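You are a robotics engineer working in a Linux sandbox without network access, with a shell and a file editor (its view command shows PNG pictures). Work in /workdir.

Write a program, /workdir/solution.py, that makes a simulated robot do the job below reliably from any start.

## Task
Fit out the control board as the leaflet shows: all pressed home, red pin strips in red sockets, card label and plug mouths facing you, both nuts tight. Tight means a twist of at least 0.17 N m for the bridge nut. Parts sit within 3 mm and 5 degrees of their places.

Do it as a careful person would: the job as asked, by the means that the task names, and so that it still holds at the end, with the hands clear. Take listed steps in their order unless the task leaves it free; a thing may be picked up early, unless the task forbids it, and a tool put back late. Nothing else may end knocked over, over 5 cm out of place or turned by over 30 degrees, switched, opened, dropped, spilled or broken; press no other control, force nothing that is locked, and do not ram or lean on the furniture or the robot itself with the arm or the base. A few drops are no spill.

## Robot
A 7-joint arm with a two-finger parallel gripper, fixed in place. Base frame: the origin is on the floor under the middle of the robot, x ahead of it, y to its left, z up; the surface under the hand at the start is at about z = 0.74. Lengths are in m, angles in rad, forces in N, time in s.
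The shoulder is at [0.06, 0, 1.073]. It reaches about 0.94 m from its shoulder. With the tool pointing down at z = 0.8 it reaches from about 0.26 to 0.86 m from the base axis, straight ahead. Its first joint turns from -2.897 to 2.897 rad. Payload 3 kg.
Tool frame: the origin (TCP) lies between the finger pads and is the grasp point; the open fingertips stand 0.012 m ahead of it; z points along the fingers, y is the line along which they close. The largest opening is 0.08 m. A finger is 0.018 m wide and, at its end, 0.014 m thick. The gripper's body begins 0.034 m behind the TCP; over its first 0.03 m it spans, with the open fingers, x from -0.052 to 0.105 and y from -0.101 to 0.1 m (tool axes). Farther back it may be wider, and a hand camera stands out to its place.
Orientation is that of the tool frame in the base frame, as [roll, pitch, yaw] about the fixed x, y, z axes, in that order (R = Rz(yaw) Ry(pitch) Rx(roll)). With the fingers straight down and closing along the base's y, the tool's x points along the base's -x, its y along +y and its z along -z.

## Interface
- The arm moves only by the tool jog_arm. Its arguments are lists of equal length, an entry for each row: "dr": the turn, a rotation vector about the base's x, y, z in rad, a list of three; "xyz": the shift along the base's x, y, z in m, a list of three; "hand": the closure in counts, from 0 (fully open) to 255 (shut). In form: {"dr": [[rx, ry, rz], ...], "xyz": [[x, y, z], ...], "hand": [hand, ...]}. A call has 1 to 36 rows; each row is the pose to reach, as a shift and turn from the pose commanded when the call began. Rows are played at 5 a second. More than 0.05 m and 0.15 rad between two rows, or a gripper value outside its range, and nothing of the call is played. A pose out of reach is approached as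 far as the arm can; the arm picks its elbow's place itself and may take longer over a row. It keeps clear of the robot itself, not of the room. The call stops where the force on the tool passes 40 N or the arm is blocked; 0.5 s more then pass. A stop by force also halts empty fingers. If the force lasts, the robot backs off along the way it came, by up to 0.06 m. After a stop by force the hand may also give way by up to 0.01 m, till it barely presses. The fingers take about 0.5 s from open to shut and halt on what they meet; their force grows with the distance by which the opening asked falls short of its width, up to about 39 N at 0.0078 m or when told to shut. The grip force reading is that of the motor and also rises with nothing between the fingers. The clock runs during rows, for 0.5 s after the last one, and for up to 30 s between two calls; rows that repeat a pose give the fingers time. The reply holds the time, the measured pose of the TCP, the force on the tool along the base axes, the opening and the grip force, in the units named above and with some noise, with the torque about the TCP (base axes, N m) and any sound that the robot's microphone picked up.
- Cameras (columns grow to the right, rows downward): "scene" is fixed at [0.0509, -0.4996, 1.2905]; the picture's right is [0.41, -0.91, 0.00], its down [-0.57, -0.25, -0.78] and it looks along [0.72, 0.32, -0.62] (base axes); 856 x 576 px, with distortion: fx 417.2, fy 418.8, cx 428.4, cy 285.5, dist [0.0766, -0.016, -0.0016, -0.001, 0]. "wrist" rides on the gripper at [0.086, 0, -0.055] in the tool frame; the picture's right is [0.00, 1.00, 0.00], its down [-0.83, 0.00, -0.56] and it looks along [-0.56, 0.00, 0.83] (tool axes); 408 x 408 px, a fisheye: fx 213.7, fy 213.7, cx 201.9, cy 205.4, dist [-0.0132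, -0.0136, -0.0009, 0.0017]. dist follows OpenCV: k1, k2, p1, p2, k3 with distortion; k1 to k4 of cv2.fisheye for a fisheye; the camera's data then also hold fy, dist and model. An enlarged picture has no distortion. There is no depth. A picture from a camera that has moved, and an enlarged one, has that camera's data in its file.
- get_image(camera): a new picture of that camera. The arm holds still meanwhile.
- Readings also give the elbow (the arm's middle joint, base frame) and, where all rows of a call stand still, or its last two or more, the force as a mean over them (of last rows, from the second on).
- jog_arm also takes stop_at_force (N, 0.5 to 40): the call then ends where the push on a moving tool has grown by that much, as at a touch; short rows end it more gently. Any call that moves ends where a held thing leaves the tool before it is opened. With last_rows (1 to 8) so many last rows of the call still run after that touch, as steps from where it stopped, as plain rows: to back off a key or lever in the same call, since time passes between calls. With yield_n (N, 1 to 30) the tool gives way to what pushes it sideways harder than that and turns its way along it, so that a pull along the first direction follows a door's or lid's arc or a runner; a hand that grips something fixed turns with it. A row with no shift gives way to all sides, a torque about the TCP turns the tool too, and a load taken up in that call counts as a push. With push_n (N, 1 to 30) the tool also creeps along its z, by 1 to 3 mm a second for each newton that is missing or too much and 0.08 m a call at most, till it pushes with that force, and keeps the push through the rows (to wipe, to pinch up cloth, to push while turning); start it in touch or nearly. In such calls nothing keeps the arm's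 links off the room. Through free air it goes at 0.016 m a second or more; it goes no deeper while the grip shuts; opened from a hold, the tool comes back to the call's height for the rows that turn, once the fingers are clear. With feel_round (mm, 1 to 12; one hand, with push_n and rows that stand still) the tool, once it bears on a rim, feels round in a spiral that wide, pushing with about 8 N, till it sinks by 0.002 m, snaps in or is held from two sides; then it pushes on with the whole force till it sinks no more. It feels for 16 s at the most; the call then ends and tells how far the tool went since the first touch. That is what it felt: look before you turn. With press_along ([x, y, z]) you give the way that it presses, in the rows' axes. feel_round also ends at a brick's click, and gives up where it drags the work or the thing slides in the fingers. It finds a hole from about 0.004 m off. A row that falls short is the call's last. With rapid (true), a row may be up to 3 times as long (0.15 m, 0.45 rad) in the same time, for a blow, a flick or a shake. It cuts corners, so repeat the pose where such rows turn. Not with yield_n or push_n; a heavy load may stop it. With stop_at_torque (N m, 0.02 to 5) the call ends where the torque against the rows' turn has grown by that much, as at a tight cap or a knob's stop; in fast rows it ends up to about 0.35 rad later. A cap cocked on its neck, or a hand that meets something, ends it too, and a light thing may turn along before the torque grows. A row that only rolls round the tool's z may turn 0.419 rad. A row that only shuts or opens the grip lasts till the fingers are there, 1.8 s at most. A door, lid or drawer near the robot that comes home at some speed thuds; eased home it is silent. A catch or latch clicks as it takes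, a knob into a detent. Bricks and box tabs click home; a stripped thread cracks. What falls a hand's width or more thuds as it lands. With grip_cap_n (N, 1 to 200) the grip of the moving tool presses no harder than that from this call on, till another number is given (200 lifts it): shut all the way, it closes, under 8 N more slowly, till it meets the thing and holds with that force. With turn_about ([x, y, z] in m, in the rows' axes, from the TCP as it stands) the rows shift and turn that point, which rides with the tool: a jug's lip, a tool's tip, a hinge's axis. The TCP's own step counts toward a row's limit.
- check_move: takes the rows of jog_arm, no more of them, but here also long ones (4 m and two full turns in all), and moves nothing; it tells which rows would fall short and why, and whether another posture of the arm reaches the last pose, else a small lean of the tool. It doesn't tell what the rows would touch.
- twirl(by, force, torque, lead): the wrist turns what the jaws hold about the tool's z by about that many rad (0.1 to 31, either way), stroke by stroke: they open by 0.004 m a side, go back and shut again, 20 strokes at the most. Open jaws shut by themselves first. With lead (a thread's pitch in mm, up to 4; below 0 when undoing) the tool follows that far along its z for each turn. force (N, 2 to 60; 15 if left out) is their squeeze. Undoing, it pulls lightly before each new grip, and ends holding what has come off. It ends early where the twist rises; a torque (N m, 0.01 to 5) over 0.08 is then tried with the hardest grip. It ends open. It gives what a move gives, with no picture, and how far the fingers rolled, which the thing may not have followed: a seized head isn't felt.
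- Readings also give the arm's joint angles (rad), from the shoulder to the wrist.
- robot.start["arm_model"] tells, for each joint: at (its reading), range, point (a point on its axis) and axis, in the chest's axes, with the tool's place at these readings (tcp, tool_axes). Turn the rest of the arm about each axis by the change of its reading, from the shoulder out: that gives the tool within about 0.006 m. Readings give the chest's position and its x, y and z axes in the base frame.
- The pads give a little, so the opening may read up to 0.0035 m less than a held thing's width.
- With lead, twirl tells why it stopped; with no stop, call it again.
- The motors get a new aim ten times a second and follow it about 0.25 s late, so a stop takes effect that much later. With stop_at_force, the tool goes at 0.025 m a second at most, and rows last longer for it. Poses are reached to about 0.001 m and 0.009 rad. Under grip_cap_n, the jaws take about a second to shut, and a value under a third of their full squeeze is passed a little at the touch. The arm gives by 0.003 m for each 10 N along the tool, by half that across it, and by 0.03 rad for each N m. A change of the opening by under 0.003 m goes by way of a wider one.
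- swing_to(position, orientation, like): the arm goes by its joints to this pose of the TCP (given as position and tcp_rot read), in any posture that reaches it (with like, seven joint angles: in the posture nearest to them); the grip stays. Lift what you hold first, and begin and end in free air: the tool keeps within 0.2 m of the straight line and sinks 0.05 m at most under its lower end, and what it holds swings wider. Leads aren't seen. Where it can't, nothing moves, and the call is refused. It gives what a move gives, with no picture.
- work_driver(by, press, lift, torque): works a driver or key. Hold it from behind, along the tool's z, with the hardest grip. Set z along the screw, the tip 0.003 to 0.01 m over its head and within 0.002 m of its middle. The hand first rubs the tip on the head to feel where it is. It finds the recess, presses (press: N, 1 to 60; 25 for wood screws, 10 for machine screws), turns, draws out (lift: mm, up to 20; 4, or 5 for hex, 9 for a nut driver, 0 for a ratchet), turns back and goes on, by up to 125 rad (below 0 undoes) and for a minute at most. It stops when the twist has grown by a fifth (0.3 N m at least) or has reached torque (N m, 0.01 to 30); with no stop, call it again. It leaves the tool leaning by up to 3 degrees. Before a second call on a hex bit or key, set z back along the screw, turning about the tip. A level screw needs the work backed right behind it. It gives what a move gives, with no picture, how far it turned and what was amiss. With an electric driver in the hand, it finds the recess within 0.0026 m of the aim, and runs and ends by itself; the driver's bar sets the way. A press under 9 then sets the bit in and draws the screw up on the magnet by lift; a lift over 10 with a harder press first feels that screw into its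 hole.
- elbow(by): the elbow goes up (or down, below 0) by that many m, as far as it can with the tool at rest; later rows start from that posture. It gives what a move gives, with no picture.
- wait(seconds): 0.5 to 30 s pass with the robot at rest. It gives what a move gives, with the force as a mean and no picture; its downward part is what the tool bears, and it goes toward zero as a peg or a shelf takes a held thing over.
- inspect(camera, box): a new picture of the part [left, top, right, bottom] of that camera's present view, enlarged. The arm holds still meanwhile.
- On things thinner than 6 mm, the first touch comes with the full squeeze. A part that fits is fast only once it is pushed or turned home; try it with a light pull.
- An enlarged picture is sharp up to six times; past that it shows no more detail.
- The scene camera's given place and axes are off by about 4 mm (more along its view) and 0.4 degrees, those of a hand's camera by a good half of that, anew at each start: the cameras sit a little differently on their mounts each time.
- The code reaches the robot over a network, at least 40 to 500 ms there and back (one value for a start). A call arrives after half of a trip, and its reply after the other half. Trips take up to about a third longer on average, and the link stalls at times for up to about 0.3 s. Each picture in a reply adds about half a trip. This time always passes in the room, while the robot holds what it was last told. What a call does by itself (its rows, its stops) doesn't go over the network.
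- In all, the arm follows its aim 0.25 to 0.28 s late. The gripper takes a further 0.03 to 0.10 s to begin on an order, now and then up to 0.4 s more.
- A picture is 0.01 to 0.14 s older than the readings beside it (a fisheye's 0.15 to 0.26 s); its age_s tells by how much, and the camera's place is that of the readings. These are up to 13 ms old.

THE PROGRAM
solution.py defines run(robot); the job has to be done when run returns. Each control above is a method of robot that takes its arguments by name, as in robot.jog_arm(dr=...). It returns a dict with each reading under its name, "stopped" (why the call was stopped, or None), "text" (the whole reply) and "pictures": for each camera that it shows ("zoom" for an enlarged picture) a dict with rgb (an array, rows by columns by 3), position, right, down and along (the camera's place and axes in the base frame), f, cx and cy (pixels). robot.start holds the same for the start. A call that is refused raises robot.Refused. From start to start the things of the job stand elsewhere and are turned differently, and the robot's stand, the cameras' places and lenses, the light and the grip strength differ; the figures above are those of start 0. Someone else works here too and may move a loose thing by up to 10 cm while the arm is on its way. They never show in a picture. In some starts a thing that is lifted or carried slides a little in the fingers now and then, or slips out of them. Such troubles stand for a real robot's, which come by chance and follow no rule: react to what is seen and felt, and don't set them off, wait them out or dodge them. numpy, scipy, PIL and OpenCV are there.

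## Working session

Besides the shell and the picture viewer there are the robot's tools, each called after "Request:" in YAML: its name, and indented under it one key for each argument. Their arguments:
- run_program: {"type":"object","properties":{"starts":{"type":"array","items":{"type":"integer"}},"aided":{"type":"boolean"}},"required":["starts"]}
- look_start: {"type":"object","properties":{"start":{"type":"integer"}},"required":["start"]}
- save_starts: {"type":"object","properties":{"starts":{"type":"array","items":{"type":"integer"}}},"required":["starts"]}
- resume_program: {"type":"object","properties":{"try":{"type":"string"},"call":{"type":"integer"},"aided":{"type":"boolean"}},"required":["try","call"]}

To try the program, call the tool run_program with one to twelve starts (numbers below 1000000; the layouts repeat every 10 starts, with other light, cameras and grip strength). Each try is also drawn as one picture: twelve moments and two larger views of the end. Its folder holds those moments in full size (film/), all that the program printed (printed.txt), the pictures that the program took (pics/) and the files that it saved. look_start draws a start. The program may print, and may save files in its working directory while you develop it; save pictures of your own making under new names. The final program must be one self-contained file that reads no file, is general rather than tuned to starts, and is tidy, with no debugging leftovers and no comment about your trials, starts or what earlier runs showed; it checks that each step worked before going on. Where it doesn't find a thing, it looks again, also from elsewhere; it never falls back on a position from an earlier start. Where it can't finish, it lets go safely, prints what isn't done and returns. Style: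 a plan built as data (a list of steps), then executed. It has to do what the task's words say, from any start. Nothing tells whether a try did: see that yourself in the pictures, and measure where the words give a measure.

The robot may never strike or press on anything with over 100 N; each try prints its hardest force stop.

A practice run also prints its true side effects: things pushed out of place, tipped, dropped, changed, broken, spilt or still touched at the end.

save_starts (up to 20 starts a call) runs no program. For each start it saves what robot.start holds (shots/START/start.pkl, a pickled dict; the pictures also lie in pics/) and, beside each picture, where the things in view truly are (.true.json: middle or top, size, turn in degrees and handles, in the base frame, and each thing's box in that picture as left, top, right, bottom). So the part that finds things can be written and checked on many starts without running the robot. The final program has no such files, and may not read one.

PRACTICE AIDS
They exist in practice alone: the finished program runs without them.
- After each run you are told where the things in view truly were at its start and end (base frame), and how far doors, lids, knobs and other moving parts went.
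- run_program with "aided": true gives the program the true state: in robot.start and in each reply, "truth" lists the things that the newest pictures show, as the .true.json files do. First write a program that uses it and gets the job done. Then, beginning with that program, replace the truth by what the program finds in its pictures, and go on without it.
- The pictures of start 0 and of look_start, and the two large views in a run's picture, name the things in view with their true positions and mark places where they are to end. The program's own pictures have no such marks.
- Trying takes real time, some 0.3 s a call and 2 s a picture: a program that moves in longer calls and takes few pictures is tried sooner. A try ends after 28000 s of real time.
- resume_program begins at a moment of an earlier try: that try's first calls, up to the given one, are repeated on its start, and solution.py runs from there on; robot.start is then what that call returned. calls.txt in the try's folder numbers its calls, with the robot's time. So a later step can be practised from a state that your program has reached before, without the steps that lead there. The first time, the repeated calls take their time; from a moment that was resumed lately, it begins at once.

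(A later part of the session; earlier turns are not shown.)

```bash
cd /workdir && cat src/50_arm.py src/55_look.py
```

```text
# ---------------------------------------------------------------- the arm's reach and bulk

WIDEST = 0.08
FINGER_POINTS = np.vstack([shell(PAD, 2.5 * MM)] + [shell(solid, 4 * MM) for solid in FINGER[1:]])
BODY_POINTS = np.vstack([shell(solid, 8 * MM) for solid in HAND] + [shell(WRIST, 16 * MM)])
BALL = sphere(60)


def downward(yaw, pitch=0):
    """The tool pointing down with its camera looking toward yaw; pitch leans the hand that way and lifts the camera."""
    return turn("z", yaw) @ turn("y", pitch) @ np.diag([-1.0, 1, -1])


def yaw_of(T):
    return heading(T[:3, 1]) - 90


def finger_points(least, most=0):
    """Points on the fingers as they move between two openings."""
    openings = np.linspace(least, most, int((most - least) / 0.028) + 2) if most > least else [least]
    return np.vstack([(FINGER_POINTS + [0, opening / 2, 0]) * [1, side, 1] for opening in openings for side in SIDES])


def hand_gap(T, heights, fingers):
    """How far the hand could sink before it touches something."""
    return min(heights.gap(apply(T, fingers), heights.near), heights.gap(apply(T, BODY_POINTS), heights.wide))


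class Chain:
    """The arm's joints."""

    def __init__(self, start):
        model, chest = start["arm_model"], pose(np.array(start["chest axes"]).T, start["chest position"])
        self.zero, (self.lo, self.hi) = np.array(model["at"]), np.array(model["range"]).T + [[0.1], [-0.1]]
        self.lo[3] = 0.65   # keeps the elbow from locking
        self.points, self.axes = apply(chest, model["point"]), unit(np.array(model["axis"]) @ chest[:3, :3].T)
        self.tool = chest @ pose(Rotation.from_matrix(np.array(model["tool_axes"]).T).as_matrix(), model["tcp"])
        self.wrist = apply(inverse(self.tool), self.points[5])
        self.stretch = norm(self.forward(np.r_[self.zero[:3], self.lo[3:]])[1][5] - self.points[1])

    def spare(self, goal):
        """How much of the arm's stretch a pose leaves unused."""
        shoulder = apply(inverse(goal), self.points[1])
        return self.stretch - np.hypot(norm(shoulder[:2]) - norm(self.wrist[:2]), shoulder[2] - self.wrist[2])

    def forward(self, q):
        """The tool's pose, and each joint's point and axis."""
        R, shift, (points, axes) = np.eye(3), np.zeros(3), np.empty((2, 7, 3))
        for k in range(7):
            points[k], axes[k] = R @ self.points[k] + shift, R @ self.axes[k]
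            R = R @ rotmat(self.axes[k] * (q[k] - self.zero[k]))
            shift = points[k] - R @ self.points[k]
        return pose(R, shift) @ self.tool, points, axes

    def solve(self, goal, q):
        """Joint angles near q for a pose, with the elbow as upright as may be, and the error that is left."""
        weight = np.array([1, 1, 1, 0.25, 0.25, 0.25])
        for k in range(40):
            T, points, axes = self.forward(q)
            error = np.r_[goal[:3, 3] - T[:3, 3], rotvec(goal[:3, :3] @ T[:3, :3].T)] * weight
            J = np.c_[np.cross(axes, T[:3, 3] - points), axes].T * weight[:, None]
            pull, free = -q * [0, 0, 0.7, 0, 0.05, 0, 0] * (k < 20), np.ones(7)
            for _ in range(3):
                part = J * free
                step = pull * free + part.T @ np.linalg.solve(part @ part.T + 1e-4 * np.eye(6), error - part @ pull)
                stuck = ((q <= self.lo) & (step < 0)) | ((q >= self.hi) & (step > 0))
                if not stuck.any():
                    break
                free[stuck] = 0
            q = np.clip(q + step * min(1, 0.4 / (np.abs(step).max() + 1e-9)), self.lo, self.hi)
            if np.abs(step).max() < 2e-3:
                break
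        return q, norm(error)

    def posture(self, goal):
        """Easy joint angles for a pose, or None."""
        azimuth = np.radians(heading(goal[:3, 3] - self.points[0]))
        middle = (self.lo[6] + self.hi[6]) / 2
        roll = middle + wrapped(azimuth - np.radians(yaw_of(goal)) - middle, 2 * np.pi)
        for seed in (roll, 2 * middle - roll) if abs(roll - middle) > 2.2 else (roll,):
            q, error = self.solve(goal, np.clip([azimuth, 0.4, 0, 2, 0, 0.8, seed], self.lo, self.hi))
            if error < MM and abs(q[2]) < 0.5 and self.lo[6] + 0.1 < q[6] < self.hi[6] - 0.1:
                return q
        return None

    def bulk(self, q):
        """Points on the forearm and the wrist."""
        _, points, axes = self.forward(q)
        middles = [*np.linspace(points[3], points[4], 6), *(points[5] + 0.065 * side * axes[5] for side in SIDES)]
        return (np.array(middles)[:, None] + 0.06 * BALL).reshape(-1, 3)

    def reaches(self, goal, heights):
        q = self.posture(goal)
        return q is not None and heights.gap(self.bulk(q), heights.wide) > 0


# ---------------------------------------------------------------- driving the arm

ROW_SHIFT, ROW_TURN, SWING_HEIGHT = 0.04, 7, 0.16


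def straight(A, B, step=ROW_SHIFT):
    count = int(max(norm(B[:3, 3] - A[:3, 3]) / step, degrees_apart(A, B) / ROW_TURN)) + 1
    return [blend(A, B, k / count) for k in range(1, count + 1)]


class Arm:
    """Drives the arm. The tool lands a little beside its aim, anew each time, so the aim is kept track of apart."""

    def __init__(self, robot, world):
        self.robot, self.world, self.reading = robot, world, robot.start
        self.chain, self.camera = Chain(robot.start), Camera(robot.start["pictures"]["wrist"], self.T)
        self.aim, self.landings = self.T, 0     # the commanded pose, and the number of readings that it rests on
        self.asked = self.opening               # the opening that the hand is told to keep
        self.load = None                        # the thing in the hand, with its pose in the tool's frame
        self.sounds = ""

    @property
    def T(self):
        return pose(Rotation.from_euler("xyz", self.reading["tcp_rot"]).as_matrix(), self.reading["position"])

    @property
    def q(self):
        return np.array(self.reading["joint angles"])

    @property
    def opening(self):
        return self.reading["opening"]

    @property
    def force(self):
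        return np.array(self.reading.get("mean force", self.reading["ft_force"]))

    def heed(self, reply, aim=None):
        """Take in the reply to a move, with the aim that it left if that is known; says why it was stopped, if it was."""
        self.reading, self.sounds = reply, self.sounds + str(reply.get("heard", ""))
        self.aim, self.landings = (self.T, 0) if aim is None or reply["stopped"] else (aim, self.landings)
        return reply["stopped"]

    def jog(self, rows, **options):
        """Play poses as rows, in as many calls as that takes; says why it was stopped, if it was."""
        plain, start = "push_n" not in options, self.aim
        calm = len(rows) > 1 and np.allclose(rows[-1], rows[-2])
        while rows:
            aim = self.aim
            count = next((k for k, row in enumerate(rows) if k == 36 or degrees_apart(row, aim) > 140), len(rows))
            if degrees_apart(rows[0], aim) > 8.5 or norm(rows[0][:3, 3] - aim[:3, 3]) > 0.049:
                return "the arm fell short"
            reply = self.robot.jog_arm(
                xyz=[(row[:3, 3] - aim[:3, 3]).tolist() for row in rows[:count]],
                dr=[rotvec(row[:3, :3] @ aim[:3, :3].T).tolist() for row in rows[:count]],
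                hand=[int(round(255 * np.clip(1 - self.asked / WIDEST, 0, 1)))] * count, **options)
            if stopped := self.heed(reply, rows[count - 1] if plain else None):
                return stopped
            if norm((self.T - self.aim)[:3, 3]) > 6 * MM + 0.4 * MM * norm(self.force) or degrees_apart(self.T, self.aim) > 3:
                self.heed(dict(reply, heard=""))
                return "the arm fell short"
            rows = rows[count:]
        if plain and calm and norm((self.aim - start)[:3, 3]) > MM and norm(self.force) < 2:
            self.landings += 1
            self.aim = blend(self.aim, self.T, max(1 / self.landings, 0.25))
        return None

    def play(self, rows, **options):
        if stopped := self.jog(rows, **options):
            raise Trouble(stopped)

    def rest(self, rows, **options):
        self.play([self.aim] * rows, **options)

    def plumb(self, goal, step=2.5 * MM):
        """Rows straight up or down to a pose."""
        height = self.aim[2, 3] - goal[2, 3]
        return [shifted(goal, z * UP) for z in np.linspace(height, 0, int(abs(height) / step) + 2)[1:]] + [goal] * 2

    def rise(self, height):
        self.play(self.plumb(shifted(self.aim, height * UP), 4 * MM))

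    def open_to(self, opening):
        self.asked = opening
        self.rest(3)

    def push(self, force, rows, **options):
        """Bear straight down with a force."""
        self.rest(rows, push_n=force, press_along=[0, 0, -1], **options)

    def swing(self, goal, q):
        angles = Rotation.from_matrix(goal[:3, :3]).as_euler("xyz")
        try:
            reply = self.robot.swing_to(position=goal[:3, 3].tolist(), orientation=angles.tolist(), like=q.tolist())
        except self.robot.Refused:
            return
        if stopped := self.heed(reply):
            raise Trouble(stopped)
        self.play(straight(self.aim, shifted(goal, 2 * MM * UP)) + [shifted(goal, 2 * MM * UP)] * 2)

    def outline(self):
        """Points on the hand and on what it holds."""
        points = [finger_points(self.opening, self.asked)[::5], BODY_POINTS]
        if self.load:
            points.append(apply(self.load.T, self.load.kind.shape.cloud[::3]))
        return np.vstack(points)

    def ways(self, goal):
        """Ways to a pose, the lowest first: rows up and across, the joint angles there, and rows in and down."""
        start, base, level = self.aim, self.chain.points[0], self.world.level
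        short = norm((goal - start)[:2, 3]) < 0.2 and degrees_apart(start, goal) < 20 and abs(self.q[2]) < 0.4
        for height, radius in itertools.product((0.05, 0.09, 0.13)[:3 * short] + (0.17, 0.22, 0.29, 0.36), (1, 0.6, 0.45)):
            z = max(level + height, min(start[2, 3], goal[2, 3]))
            ups = [shifted(T, max(z - T[2, 3], 0) * UP) for T in (start, goal)]
            outs = [(T[:3, 3] - base) * [1, 1, 0] for T in ups]
            a, b = [shifted(T, -unit(out) * max(norm(out) - radius, 0)) for T, out in zip(ups, outs)]
            if not short and self.world.heights().gap(apply(b, BODY_POINTS), self.world.heights().far) < 0.09:
                continue
            qa, qb = self.chain.solve(a, self.q)[0], self.chain.posture(b)
            if qb is None:
                continue
            turns = [self.chain.forward(qa + share * (qb - qa))[0] for share in np.linspace(0, 1, 9)]
            count = int(max(norm((b - a)[:3, 3]) / ROW_SHIFT, 8 * max(map(degrees_apart, turns, turns[1:])) / ROW_TURN)) + 1
            across = [pose(self.chain.forward(qa + k / count * (qb - qa))[0][:3, :3], a[:3, 3] + k / count * (b - a)[:3, 3])
                      for k in range(1, count)]
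            out = straight(start, ups[0]) + [ups[0]] + straight(ups[0], a) + across + [b]
            yield out, qb, straight(b, ups[1]) + [ups[1]] + straight(ups[1], goal, ROW_SHIFT / 2), out[len(straight(start, ups[0])):] + straight(b, ups[1])

    def travel(self, goal):
        """Go to a pose by the lowest way that keeps well clear of everything."""
        heights, points = self.world.heights(), self.outline()
        way = next((way for grown in (heights.far, heights.wide) for way in self.ways(goal)
                    if all(heights.gap(apply(T, points), grown) > 5 * MM for T in way[3])), None)
        if way is None:
            raise Trouble("no clear way for the arm")
        out, q, down, _ = way
        stopped = self.jog(out)
        if stopped and "short" not in stopped:
            raise Trouble(stopped)
        if np.abs(self.q - q).max() > 0.35 and out[-1][2, 3] > self.world.level + SWING_HEIGHT:
            sweep = [self.chain.forward(self.q + share * (q - self.q))[0] for share in np.linspace(0, 1, 12)]
            if all(heights.gap(apply(T, points), heights.far) > 0.035 for T in sweep):
                self.swing(out[-1], q)
        if norm((self.T - out[-1])[:3, 3]) > 0.015 or degrees_apart(self.T, out[-1]) > 3:
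            raise Trouble("the arm fell short")
        self.play([row for row in down if norm((row - out[-1])[:3, 3]) > MM] + [goal] * 2)

    def wide_view(self):
        picture = self.robot.get_image(camera="wrist")["pictures"]["wrist"]
        return View(self.camera.undistorted(picture), self.camera, self.opening)

    def close_view(self, point, radius=32 * MM):
        reply = self.robot.inspect(camera="wrist", box=self.camera.box(self.T, point, radius))
        return View(reply["pictures"]["zoom"], self.camera, self.opening)


# ---------------------------------------------------------------- looking round

KIT = [BLUE_DRIVER] * 4 + [GOLD_DRIVER] * 2 + FUSES + [PLUG] * 3 + [STICK, CARD, RADIO, RELAY, NUT, NUT]
SURVEY_HEIGHT, TILE = 0.36, 0.23
CALIBRATION_STOPS = [  # the hand's yaw and pitch; the azimuth, slant and length of the line of sight
    (0, 0, 50, 36, 0.25), (0, 0, -50, 36, 0.25), (0, 25, 0, 15, 0.16), (0, 0, 0, 44, 0.19),
    (90, 0, 45, 32, 0.22), (160, 20, 160, 15, 0.25), (-90, 0, -45, 32, 0.22)]


@dataclass(eq=False)
class Place:
    """A point that is to be seen closely from several sides."""
    point: np.ndarray
    views: list = field(default_factory=list)
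    wanted: int = 2
    radius: float = 32 * MM


def merged(points, reach=19 * MM):
    """One point for each huddle of points."""
    huddles = []
    for point in points:
        near = next((huddle for huddle in huddles if norm((np.mean(huddle, 0) - point)[:2]) < reach), None)
        if near is None:
            huddles.append([point])
        else:
            near.append(point)
    return [np.mean(huddle, 0) for huddle in huddles]


class Lookout:
    """Keeps the world in step with what the wrist camera shows."""

    def __init__(self, arm):
        self.arm, self.world, self.camera = arm, arm.world, arm.camera
        self.surveys, self.calibrated = 0, False

    def missing(self):
        kinds = KIT + [BRIDGE]
        for thing in self.world.loose + self.world.fitted:
            kinds.remove(thing.kind)
        return kinds

    def aimed(self, R, point, azimuth, slant, distance):
        """The tool's pose for a line of sight that falls on a point, slanting from the vertical toward an azimuth."""
        sight = np.sin(np.radians(slant)) * bearing(azimuth) - np.cos(np.radians(slant)) * UP
        return pose(R, point - distance * sight - R @ self.camera.mount[:3, 3])

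    def roomy(self, T):
        heights = self.world.heights()
        return heights.gap(apply(T, self.arm.outline()), heights.far) > 10 * MM and self.arm.chain.reaches(T, heights)

    def sweep(self):
        """Wide views and enlarged tiles of the whole table, each time from somewhat elsewhere."""
        offset = np.array([(0, 0), (0.07, 0.07), (0.03, -0.07)][self.surveys % 3])
        self.surveys += 1
        wide, tiles, side = [], [], np.sign(self.arm.T[1, 3] + 1e-9)
        for x, rows, way in ((0.40, (0.39, 0.62), side), (0.62, (0.85,), -side)):
            for y in way * TILE * np.array([2, 0, -2]):
                stop = offset + (x, 0.9 * y)
                self.arm.travel(pose(downward(0), (*(stop * min(0.745 / norm(stop), 1)), self.world.level + SURVEY_HEIGHT)))
                wide.append(self.arm.wide_view())
                tiles += [self.arm.close_view(np.array([row, y + k * TILE / 2, self.world.level]), 0.56 * TILE)
                          for row in rows for k in SIDES]
        return wide, tiles

    def feel_level(self, tiles):
        """Learn the table's height by a light touch where it is bare."""
        arm, world = self.arm, self.world
        avoid = [point for view in tiles for point, _ in strays(view, world.things, world.table, world.level)]
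        spot = next(world.free_spots(avoid=avoid), None)
        if spot is None:
            raise Trouble("no bare spot on the table")
        arm.asked = 0
        arm.travel(pose(downward(0), spot + (FINGERTIP + 12 * MM) * UP))
        if not arm.jog(arm.plumb(shifted(arm.aim, -25 * MM * UP), MM), stop_at_force=3):
            raise Trouble("the table isn't where it seems to be")
        arm.play(arm.plumb(shifted(arm.aim, -2 * MM * UP), 0.7 * MM))
        world.level = arm.T[2, 3] - FINGERTIP
        arm.rise(0.05)
        arm.asked = WIDEST

    def calibrate(self):
        """Learn the camera's mounting errors from views of the board from all round."""
        board, views = self.world.fixtures[BOARD], []
        board.T[2, 3] = self.world.level
        for yaw, pitch, azimuth, slant, distance in CALIBRATION_STOPS:
            stops = (self.aimed(downward(yaw, pitch), board.T[:3, 3], azimuth, slant, distance + more) for more in (0, 0.05, 0.1))
            stop = next(filter(self.roomy, stops), None)
            if stop is not None:
                self.arm.travel(stop)
                views += [self.arm.close_view(apply(board.T, [0.055 * k, 0, 0.015]), 0.045) for k in SIDES]
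        for spreads in (2 * ROUGH, 1.4 * ROUGH, ROUGH, FINE):
            board.T = fit_camera(self.camera, BOARD.shape, board.T, views, spreads)
        self.calibrated = board.exact = match(BOARD.shape, board.T, views).edges > 0.7
        if not board.exact:
            raise Trouble("the camera's views of the board don't agree")

    @staticmethod
    def has_moved(fixture, T, tiles):
        """Whether a fixture is rather at a new pose than at its old one."""
        shape = fixture.kind.shape
        if norm(apply(T, shape.corners) - apply(fixture.T, shape.corners)).max() < 2.5 * MM:
            return False
        return match(shape, T, tiles).score > match(shape, fit(shape, fixture.T, tiles, FINE[:3], ON_TABLE), tiles).score

    def refit_fixtures(self, wide, tiles):
        """Find the board, trays and leaflet, or follow them where they are still about in place."""
        world = self.world
        world.table, found = find_fixtures(wide, tiles, world.level)
        for kind, seen in found.items():
            known = world.fixtures.get(kind)
            if not seen and not known:
                raise Trouble(f"the {kind.name} isn't in sight")
            if seen and (not known or self.has_moved(known, seen.T, tiles)):
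                world.place(kind, seen.T)
        world.place(LEAFLET_FOOT, foot_of(world.fixtures[LEAFLET], world.level).T)
        if not self.calibrated:
            self.feel_level(tiles)
            self.calibrate()
            for view in wide + tiles:
                view.correct()
        elif not world.fixtures[BOARD].exact:
            world.place(BOARD, fit(BOARD.shape, world.fixtures[BOARD].T, tiles, ROUGH, ON_TABLE))
            self.examine(world.fixtures[BOARD])
        for kind in (DRIVER_TRAY, FITTINGS_TRAY, LEAFLET):
            T = world.fixtures[kind].T
            T = shifted(T, (world.level + 7 * MM * (kind is LEAFLET) - T[2, 3]) * UP)
            world.place(kind, fit(kind.shape, T, tiles, ROUGH, ON_TABLE), exact=True)

    def survey(self):
        """Look over the whole table and bring the list of loose things up to date."""
        world = self.world
        self.arm.asked = WIDEST
        wide, tiles = self.sweep()
        if not world.fixtures:
            self.camera.cast = colour_cast(tiles)
        self.refit_fixtures(wide, tiles)
        world.loose = [thing for thing in world.loose if self.still_there(thing, tiles)]
        if BRIDGE in self.missing():
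            found = find_bridge(tiles, world.things, world.level)
            if found:
                world.loose.append(Thing(BRIDGE, found.T))
        tried = []
        while set(self.missing()) - {BRIDGE}:
            points = [point for view in tiles for point, _ in strays(view, world.things, world.table, world.level)]
            points = [np.r_[point[:2], world.floor(point) + 9 * MM] for point in points]
            points = [apply(T, kind.shape.middle - depth * UP) for kind in (CARD, STICK) if kind in self.missing()
                      for T, depth in world.holders(kind)] + points
            points = merged([point for point in points if all(norm((point - other)[:2]) > 10 * MM for other in tried)])
            if not points:
                break
            tried += points
            places = [Place(point) for point in points]
            self.take_stock(places)
            tiles += [view for place in places for view in place.views]
        for tray_thing in (world.fixtures[DRIVER_TRAY], world.fixtures[FITTINGS_TRAY]):
            tray_thing.T = fit(tray_thing.kind.shape, tray_thing.T, tiles, FINE[:3], ON_TABLE)

    def still_there(self, thing, tiles):
        showing = [view for view in tiles if view.inside(thing.middle)]
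        matches = [match(thing.kind.shape, thing.T, [view], self.world.screens(thing.middle, thing)) for view in showing]
        return any(m.edges > 0.3 and m.colour > 0.5 for m in matches)

    def serves(self, T, place, heights):
        """Whether the camera would see a place well from there, and from a new side."""
        eye = T @ self.camera.mount
        sight = place.point - eye[:3, 3]
        if not (0.15 < norm(sight) < 0.3 and 20 < degrees_between(sight, -UP) < 50):
            return False
        if degrees_between(sight, eye[:3, 2]) > 38 or (sight @ T[:3, 2]) < -sight @ T[:3, 0]:
            return False
        if any(degrees_between(sight, place.point - view.eye) < 36 for view in place.views):
            return False
        return heights.gap(place.point - np.outer(np.arange(12, 150, 3) * MM, unit(sight))) > 4 * MM

    def vantage(self, place, places, heights):
        """A pose from which to see a place and as many of the others as may be, and the places that it serves."""
        here = self.arm.T
        for pitch, distance in ((0, 0.215), (-20, 0.24), (-35, 0.28), (20, 0.26)):
            stops = []
            for yaw in (yaw_of(here), 0, 60, -60, 120, -120, 180):
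                for aside, slant in itertools.product((-60, -35, 0, 35, 60), (28, 40, 48)):
                    T = self.aimed(downward(yaw, pitch), place.point, yaw + aside, slant, distance)
                    if self.serves(T, place, heights):
                        served = [other for other in places if self.serves(T, other, heights)]
                        effort = 3 * norm((T - here)[:3, 3]) + degrees_apart(T, here) / 45 + abs(wrapped(yaw)) / 200
                        stops.append((effort - len(served) + abs(slant - 42) / 20, T, served))
            for _, T, served in sorted(stops, key=lambda stop: stop[0]):
                if self.roomy(T):
                    return T, served
        return None, []

    def look_at(self, places, *without):
        """Give each place its close views, sharing the stops."""
        heights = self.world.heights(*without)
        while places := [place for place in places if len(place.views) < place.wanted]:
            first = min(places, key=lambda place: norm(place.point - self.arm.T[:3, 3]))
            stop, served = self.vantage(first, places, heights)
            if stop is None:
                first.wanted = len(first.views)
                continue
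            self.arm.travel(stop)
            for place in served:
                place.views.append(self.arm.close_view(place.point, place.radius))

    def examine(self, thing):
        """Fix the pose of the bridge or the board by close views of both its ends."""
        shape = thing.kind.shape
        places = [Place(apply(thing.T, [0.075 * side, 0, 0.012]), radius=0.05) for side in SIDES]
        self.look_at(places, thing)
        views = [view for place in places for view in place.views]
        screens = [screen for place in places for screen in self.world.screens(place.point, thing)]
        give = ON_TABLE if thing.kind is BOARD else FREE
        T = polished(shape, fit(shape, thing.T, views, 1.5 * ROUGH, give, screens=screens), views, screens, give)
        if match(shape, T, views, screens).edges < 0.68:
            if thing in self.world.loose:
                self.world.loose.remove(thing)
            raise Trouble(f"the {thing.kind.name} isn't where it was")
        if thing.kind is BOARD:
            self.world.place(BOARD, T, exact=True)
        else:
            thing.T, thing.exact, thing.views = T, True, views

    def take_stock(self, places):
        """Look closely at places and add what lies there to the loose things; doubtful ones get more views."""
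        world, found = self.world, []
        for last in (False, False, True):
            self.look_at(places)
            doubtful = []
            for place in places:
                if len(place.views) < 2 or any(norm(thing.middle - place.point) < 12 * MM for _, thing in found):
                    continue
                matches = world.identify(set(self.missing()) - {BRIDGE}, place.point, place.views)
                if not matches or not matches[0][1].fair:
                    continue
                kind, best = matches[0]
                if best.good or last and best.edges > 0.6 and best.lead > 10:
                    found.append((best, Thing(kind, best.T, True, place.views)))
                else:
                    place.point, place.wanted = apply(best.T, kind.shape.middle), len(place.views) + 1
                    doubtful.append(place)
            places = doubtful
        for _, thing in sorted(found, key=lambda item: -item[0].score / item[0].views):
            if thing.kind in self.missing() and not any(overlap(thing, other) for other in world.loose + world.fitted):
                world.loose.append(thing)
```

```bash
cd /workdir && cat src/60_plan.py
```

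```text
# ---------------------------------------------------------------- choosing grips

CLEARANCE, RELEASE = 0.8 * MM, 3 * MM
JAW_ROOM = {5 * MM: 0, 3 * MM: 0.6, 1.8 * MM: 1.6}  # between each open pad and the thing, and what that costs
EASY_FIT, EASY_TURN, EASY_CARRY, DARING = 3, 9.2, 6, 30  # what a move may cost


@lru_cache(None)
def profile(kind, axis):
    """A kind seen along one of its axes: a grid of points, and how far it extends each way at each of them."""
    corners, across = kind.shape.corners, np.arange(3) != axis
    lines = [spaced(a, b, kind.shape.step / 3) if keep else [0] for a, b, keep in zip(corners.min(0), corners.max(0), across)]
    points = np.stack(np.meshgrid(*lines), -1).reshape(-1, 3)
    lo, hi = np.full(len(points), np.inf), np.full(len(points), -np.inf)
    for solid in kind.solids:
        middle, half = (solid.lo + solid.hi) / 2, (solid.hi - solid.lo) / 2
        inside = (np.abs(points - middle) <= half)[:, across].all(1)
        depth = np.full(len(points), half[axis])
        if solid.round and axis < 2:
            depth = np.sqrt(np.maximum(half[0] ** 2 - (points - middle)[:, 1 - axis] ** 2, 0))
        lo[inside] = np.minimum(lo, middle[axis] - depth)[inside]
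        hi[inside] = np.maximum(hi, middle[axis] + depth)[inside]
    return points[hi > lo], lo[hi > lo], hi[hi > lo]


@dataclass
class Pinch:
    """How the pads meet a kind when the tool stands at G in the kind's frame."""
    G: np.ndarray
    area: float = 0.0           # of the smaller of the two contacts, in mm squared
    width: float = 0.0
    centre: np.ndarray = None   # of the contacts

    @classmethod
    def at(cls, kind, G):
        axis = np.abs(G[:3, 1]).argmax()
        points, lo, hi = profile(kind, axis)
        x, z = ((points - G[:3, 3]) @ G[:3, [0, 2]]).T
        outside = np.maximum(np.abs(x) - PAD.hi[0], np.maximum(z - PAD.hi[2], PAD.lo[2] - z))
        near, under = outside < 0.7 * MM, outside < 0
        if not under.any() or z.min() < PALM.hi[2] + 5 * MM:
            return cls(G)
        bottom, top = lo[near].min(), hi[near].max()
        touched = min(under & (hi > top - 0.6 * MM), under & (lo < bottom + 0.6 * MM), key=np.count_nonzero)
        if not touched.any() or top - bottom > WIDEST - 12 * MM:
            return cls(G)
        G = G.copy()
        G[axis, 3] = (bottom + top) / 2
        return cls(G, np.count_nonzero(touched) * (kind.step / 3) ** 2, top - bottom, points[touched].mean(0))


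def closing_along(axis, degrees):
    """The tool's attitude in a kind's frame when it closes along one of the kind's axes and is turned about it."""
    return np.roll(np.eye(3), axis - 1, 0) @ turn("y", degrees)


@lru_cache(None)
def pinches(kind, axis, degrees):
    """The fullest pinch at each offset along the pads."""
    R = closing_along(axis, degrees)
    extent = (kind.shape.corners - kind.shape.middle) @ R
    reach = min(extent[:, 0].max(), 0.06)
    found = []
    for offset in np.linspace(-1, 1, 9) * reach:
        depths = np.arange(extent[:, 2].min() + 3 * MM, extent[:, 2].max() + 6 * MM, MM) - FINGERTIP
        options = [Pinch.at(kind, pose(R, kind.shape.middle + R @ [offset, 0, depth])) for depth in depths]
        fullest = max(option.area for option in options)
        found += [option for option in options if option.area > 0.97 * fullest][:1]
    return found


@dataclass
class Move:
    """Take a thing, which has the pose start once the jaws have shut, and bring it to the pose goal."""
    thing: Thing
    start: np.ndarray
    pinch: Pinch
    opening: float
    goal: np.ndarray
    way: str    # into its "socket", into a "holder", onto the "table", or by a "drag"
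    cost: float = 0.0


def tilt_of(R):
    return degrees_between(R[:3, 2], -UP)


def settled(kind, R):
    """The nearest attitude in which a kind lies still on a table."""
    downs = kind.downs @ R[:3, :3].T
    return least_turn(downs[downs[:, 2].argmin()], -UP) @ R[:3, :3]


def resting(kind, R, spot):
    middle = R @ kind.shape.middle
    return pose(R, spot - [middle[0], middle[1], (kind.shape.corners @ R[2]).min()])


def safe_lean(kind, R, hinge):
    """How far a kind that stands in attitude R may lean about a level hinge and still drop back on its feet."""
    corners = (kind.shape.corners - kind.shape.middle) @ R.T
    feet = corners[corners[:, 2] < corners[:, 2].min() + MM]
    return 0.62 * np.degrees(np.arctan2(np.abs(feet @ np.cross(hinge, UP)).max(), -feet[0, 2]))


def breadth(thing, tool):
    """The opening that just spans a thing."""
    return 2 * np.abs(apply(inverse(tool) @ thing.T, thing.kind.shape.corners)[:, 1]).max()


def attitudes(thing, axes):
    """Ways to shut the jaws on a thing: its pose afterwards, the closing axis and the tool's turn about that."""
    spins = (0,)
    if thing.kind.round:
        spins = (heading(thing.T[2]) + 90,) if 30 < thing.tilt < 150 else range(0, 180, 15)
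    for spin, axis in itertools.product(spins, axes):
        T = thing.T @ pose(turn("z", spin))
        closing = T[:3, axis]
        if abs(closing[2]) * np.ptp(thing.kind.shape.corners[:, axis]) < MM and abs(closing[2]) < 0.45:
            T = turned(T, least_turn(closing, closing * [1, 1, 0]), thing.middle)
        for degrees in range(0, 360, 3):
            if abs(closing[2]) < 0.45 and tilt_of(T[:3, :3] @ closing_along(axis, degrees)) < 56:
                yield T, axis, degrees


def carrying(kind):
    """The cost of a grip that only has to carry the thing."""
    return lambda pinch: np.inf if pinch.area < 8 else (
        16 / np.sqrt(pinch.area) + 2 * norm(pinch.centre - kind.shape.middle) / kind.shape.radius)


def spare_place(world, chain, thing, start, G, opening):
    """A pose on the bare table for a thing that was taken up from the pose start, with the tool at G in its frame."""
    heights = world.heights(thing)
    for spot, yaw in itertools.product(world.free_spots(thing), (0, 180, 90, -90)):
        goal = resting(thing.kind, turn("z", yaw - yaw_of(start @ G)) @ start[:3, :3], spot)
        lift = max(CLEARANCE - hand_gap(goal @ G, heights, finger_points(0, opening)), 0)
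        clear = heights.gap(apply(goal, thing.kind.shape.cloud), heights.wide) > -2 * MM
        if clear and lift < 8 * MM and chain.reaches(goal @ G, heights):
            return shifted(goal, lift * UP)
    return None


class Planner:
    """Finds the next move that brings a thing nearer to its seat on the board."""

    def __init__(self, world, chain):
        self.world, self.chain = world, chain
        self.seat, self.reached, self.prospects, self.chosen = None, {}, {}, []

    def next_move(self, things, seat):
        """The simplest move for one of some like things; failing all, one that clears a neighbour away.

        A tactic that was chosen three times in a row comes last.
        """
        self.seat, self.reached, self.prospects = seat, {}, {}
        tactics = [(self.direct, EASY_FIT), (self.stand_up, EASY_TURN), (self.restage, EASY_CARRY), (self.drag, EASY_CARRY),
                   (self.direct, DARING), (self.stand_up, DARING), (self.restage, DARING), (self.snatch, DARING)]
        for tactic, limit in sorted(tactics, key=lambda tactic: self.chosen[-3:] == [tactic] * 3):
            for thing in things:
                if move := tactic(thing, self.world.heights(thing), limit):
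                    self.chosen.append((tactic, limit))
                    return move
        for other in sorted(self.world.loose, key=lambda other: norm(other.middle - things[0].middle)):
            if other not in things and norm(other.middle - things[0].middle) < other.kind.shape.radius + 0.07:
                if move := self.restage(other, self.world.heights(other), DARING, onward=False):
                    return move
        return None

    def reaches(self, T, heights):
        if self.chain.spare(T) < 0:
            return False
        key = (np.round(T[:3, :3] * 10).astype(int).tobytes(), np.round(T[:3, 3] / 0.02).astype(int).tobytes())
        if key not in self.reached:
            self.reached[key] = self.chain.reaches(T, heights) and self.chain.posture(shifted(T, 0.05 * UP)) is not None
        return self.reached[key]

    def promising(self, kind, T, heights):
        """Whether there is an easy move for a thing that was set down so."""
        thing = Thing(kind, pose(settled(kind, T), T[:3, 3]), True)
        key = np.round(thing.T * 500).astype(int).tobytes()
        if key not in self.prospects:
            self.prospects[key] = self.direct(thing, heights, EASY_FIT) or self.stand_up(thing, heights, EASY_TURN)
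        return self.prospects[key]

    def options(self, thing, heights, axes, goals, worth):
        """Grips that seem to leave room for the hand, each with its goals, the cheapest first."""
        options, shape = [], thing.kind.shape
        for (T, axis, degrees), flip in itertools.product(attitudes(thing, axes), (0, 180)):
            G = pose(closing_along(axis, degrees) @ turn("z", flip), shape.middle)
            if self.chain.spare(T @ G) > -shape.radius and heights.gap(apply(T @ G, BODY_POINTS)) > -shape.radius:
                cost, ends = tilt_of(T @ G) / 25, sorted(goals(T, G), key=lambda end: end[0])
                options += [(cost + ends[0][0] + worth(pinch), cost, T, pinch.G @ pose(turn("z", flip)), pinch.width, ends)
                            for pinch in pinches(thing.kind, axis, degrees) if ends]
        return sorted(options, key=lambda option: option[0])

    def search(self, thing, heights, limit, way, axes, goals, worth, look_ahead=False):
        """The cheapest move to one of goals(T, G), which are (cost, pose); worth(pinch) is a grip's cost."""
        kind, best = thing.kind, None
        for least, base, T, G, width, ends in self.options(thing, heights, axes, goals, worth):
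            if least > limit - 0.2 * bool(best):
                break
            span = breadth(thing, T @ G)
            if span > WIDEST - 10 * MM:
                continue
            gaps = {room: hand_gap(T @ G, heights, finger_points(width, span + 2 * room)) for room in JAW_ROOM}
            room = next(room for room in JAW_ROOM if min(gaps[room], CLEARANCE) > min(max(gaps.values()), CLEARANCE) - 0.3 * MM)
            G = inverse(T) @ shifted(T @ G, max(CLEARANCE - gaps[room], 0) * UP)
            base += JAW_ROOM[room]
            if base + ends[0][0] + worth(Pinch.at(kind, G)) > limit or not self.reaches(T @ G, heights):
                continue
            for extra, goal in ends:
                gap = hand_gap(goal @ G, heights, finger_points(width, width + 2 * RELEASE))
                pinch = Pinch.at(kind, inverse(goal) @ shifted(goal @ G, max(CLEARANCE - gap, 0) * UP))
                if (base + extra + worth(pinch) < limit and self.reaches(goal @ pinch.G, heights)
                        and hand_gap(T @ pinch.G, heights, finger_points(pinch.width, span + 2 * room)) > CLEARANCE / 2
                        and (not look_ahead or self.promising(kind, goal, heights))):
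                    limit = base + extra + worth(pinch)
                    best = Move(thing, T, pinch, span + 2 * room, goal, way, limit)
                    break
        return best

    def direct(self, thing, heights, limit):
        """Straight into the socket, with a full grip across the thing's depth."""
        kind = thing.kind
        seats = [self.seat @ pose(turn("z", spin)) for spin in range(0, 360, 30 if kind.round else 360 if kind.handed else 180)]
        fullest, length = max(pinch.area for pinch in pinches(kind, 1, 180)), np.ptp(kind.shape.corners[:, 0])

        def goals(_, G):
            return [(tilt_of(G) / 10, seat) for seat in seats if tilt_of(G) < (1 if kind in (NUT, BRIDGE) else 25)]

        def worth(pinch):
            if pinch.area < 0.4 * fullest or abs(pinch.centre[0]) > 0.17 * length:
                return np.inf
            return 4 * (1 - pinch.area / fullest) + 13 * abs(pinch.centre[0]) / length

        return self.search(thing, heights, limit, "socket", [1], goals, worth) if thing.tilt < 60 else None

    def stand_up(self, thing, heights, limit):
        """Turn a lying thing over: onto its feet, into a holder in a tray, or at least part of the way."""
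        if thing.tilt < 45:
            return None
        kind, spots = thing.kind, list(itertools.islice(self.world.free_spots(thing), 2))
        holding = bool(kind.holders) and thing.tilt < 135
        seats = [shifted(T, -depth * UP) @ pose(turn("z", spin)) for T, depth in self.world.holders(kind) for spin in (0, 180)
                 if heights.at(apply(T, kind.shape.corners * [1, 1, 0])).max() < T[2, 3] + 1.5 * MM]
        downs = [down for down in kind.downs if degrees_between(down, -UP) < (1 if holding else thing.tilt - 40)]

        def goals(T, G):
            closing, found = T[:3, :3] @ G[:3, 1], []
            level = least_turn(closing, closing * [1, 1, 0]) @ T[:3, :3]
            for down in [level @ down for down in downs if abs(down @ G[:3, 1]) < 0.1 and level[2] @ down < 0.8]:
                R, hinge = least_turn(down, -UP) @ level, unit(np.cross(down, -UP))
                for lean in np.arange(0, 10 if holding else safe_lean(kind, R, hinge), 3):
                    leaning = rotmat(-np.radians(lean) * hinge) @ R
                    tool = leaning @ G[:3, :3]
                    cost = lean / 4 + tilt_of(tool) / 25 + degrees_between(R[:, 2], UP) / 90
                    if tilt_of(tool) > (42 if tool[2, 0] < 0 else 55):
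                        continue
                    if holding:
                        found += [(cost, seat @ pose(R.T @ leaning)) for seat in seats]
                    else:
                        found += [(cost + abs(yaw) / 200 + k, resting(kind, turn("z", yaw - yaw_of(tool)) @ leaning, spot))
                                  for k, spot in enumerate(spots) for yaw in (0, 45, -45, 90, -90)]
            return found

        return self.search(thing, heights, limit, "holder" if holding else "table", range(3), goals, carrying(kind), holding)

    def restage(self, thing, heights, limit, onward=True):
        """Lay a thing on the bare table; if it is to go onward, where it can be taken the right way."""
        kind, spots = thing.kind, itertools.islice(self.world.free_spots(thing), 3)
        if kind.holders and thing.tilt < 45:
            return None
        stages = [(k, resting(kind, turn("z", yaw) @ settled(kind, thing.T), spot)) for k, spot in enumerate(spots) for yaw in range(0, 360, 30)]
        stages = [(k, T) for k, T in stages if heights.gap(apply(T, kind.shape.cloud), heights.far) > -13 * MM]

        def goals(_, G):
            return [(k / 2 + abs(wrapped(yaw_of(stage @ G))) / 200, stage) for k, stage in stages]

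        look_ahead = onward and (thing.tilt < 45 or limit < DARING)
        return self.search(thing, heights, limit, "table", range(3), goals, carrying(kind), look_ahead)

    def snatch(self, thing, heights, limit):
        """Take a thing that is nearly out of reach any way at all, askew or off centre, and lay it on the bare table."""
        cloud = apply(thing.T, thing.kind.shape.cloud)

        def grip(lean_x, lean_y, yaw, *offset):
            T = pose(rotmat(np.radians([lean_x, lean_y, 0])) @ downward(yaw), thing.middle) @ pose(p=np.array(offset) * MM)
            local = apply(inverse(T), cloud)
            between = (np.abs(local[:, 0]) < PAD.hi[0]) & (local[:, 2] > PAD.lo[2]) & (local[:, 2] < PAD.hi[2])
            return T, between, local[between, 1], breadth(thing, T) + 6 * MM

        def cost(values):
            T, between, across, opening = grip(*values)
            fingers, body = apply(T, finger_points(0, opening)[::3]), apply(T, BODY_POINTS)
            sunk = np.r_[heights.at(fingers, heights.near) - fingers[:, 2], heights.at(body, heights.wide) - body[:, 2]]
            faults = (np.clip(sunk / MM + 1.5, 0, 3).sum() / 10 + max(-self.chain.spare(T), 0) / MM
                      + max(opening - WIDEST, 0) / MM + 50 * max(0.2 - between.mean(), 0))
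            if faults or not self.reaches(T, heights):
                return limit + 1 + faults
            askew = np.degrees(np.arccos(min(np.abs(T[:3, 1] @ thing.T[:3, :3]).max(), 1)))
            return (2 / between.mean() + askew / 10 + abs(across.mean()) / (10 * MM) + 6 * abs(T[2, 1])
                    + 3 * ramp(self.chain.spare(T), 6 * MM, 0))

        bounds = [(-55, 55), (-55, 55), (-180, 180), (-14, 14), (-30, 30), (-20, 8)]
        best = differential_evolution(cost, bounds, strategy="rand1bin", maxiter=110, popsize=11, recombination=0.9, tol=0, polish=False)
        tool, between, across, opening = grip(*best.x)
        start = shifted(thing.T, -across.mean() * tool[:3, 1])
        pinch = Pinch(inverse(start) @ tool, between.sum(), np.ptp(across))
        goal = spare_place(self.world, self.chain, thing, start, pinch.G, opening) if best.fun < limit else None
        return None if goal is None else Move(thing, start, pinch, opening, goal, "table", best.fun)

    def drag(self, thing, heights, limit):
        """Slide a flat thing under the shut fingertips to where the jaws fit round it."""
        cloud, tips = apply(thing.T, thing.kind.shape.cloud), finger_points(0)
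        if np.ptp(cloud[:, 2]) > 9 * MM:
            return None
        over = np.r_[thing.middle[:2], cloud[:, 2].max() + FINGERTIP]
        tools = [pose(downward(yaw), over) @ pose(p=(x * MM, y * MM, 0))
                 for x, y in sorted(itertools.product((0, -3.5, 3.5, -7, 7), (0, -6, 6, -12, 12)), key=lambda at: np.hypot(*at))
                 for yaw in sorted(range(-180, 180, 15), key=abs)]
        tools = [T for T in tools if hand_gap(T, heights, tips) > 2 * MM and self.reaches(T, heights)]
        ring = np.array([radius * MM * bearing(a) for radius in range(12, 40, 3) for a in range(0, 360, 10)])
        ways = [np.outer(np.arange(3, length + 1, 3) * MM, bearing(a)) for length in (12, 21, 30, 45, 60) for a in range(0, 360, 15)]
        ways = [way for way in ways if heights.gap(cloud + way[:, None]).min() > -MM
                and heights.gap(cloud + way[-1], heights.near) > -MM]
        ways.sort(key=lambda way: np.mean(heights.at(thing.middle + way[-1] + ring) > thing.middle[2]) + norm(way[-1]))
        for way in ways[:40:2] if tools else ():
            tool = next((T for T in tools if all(hand_gap(shifted(T, shift), heights, tips) > 2 * MM for shift in way[::-2])), None)
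            goal = shifted(thing.T, way[-1])
            if tool is not None and self.restage(Thing(thing.kind, goal, True), heights, limit - 0.5):
                return Move(thing, thing.T, Pinch(inverse(thing.T) @ tool), 0, goal, "drag")
        return None
```

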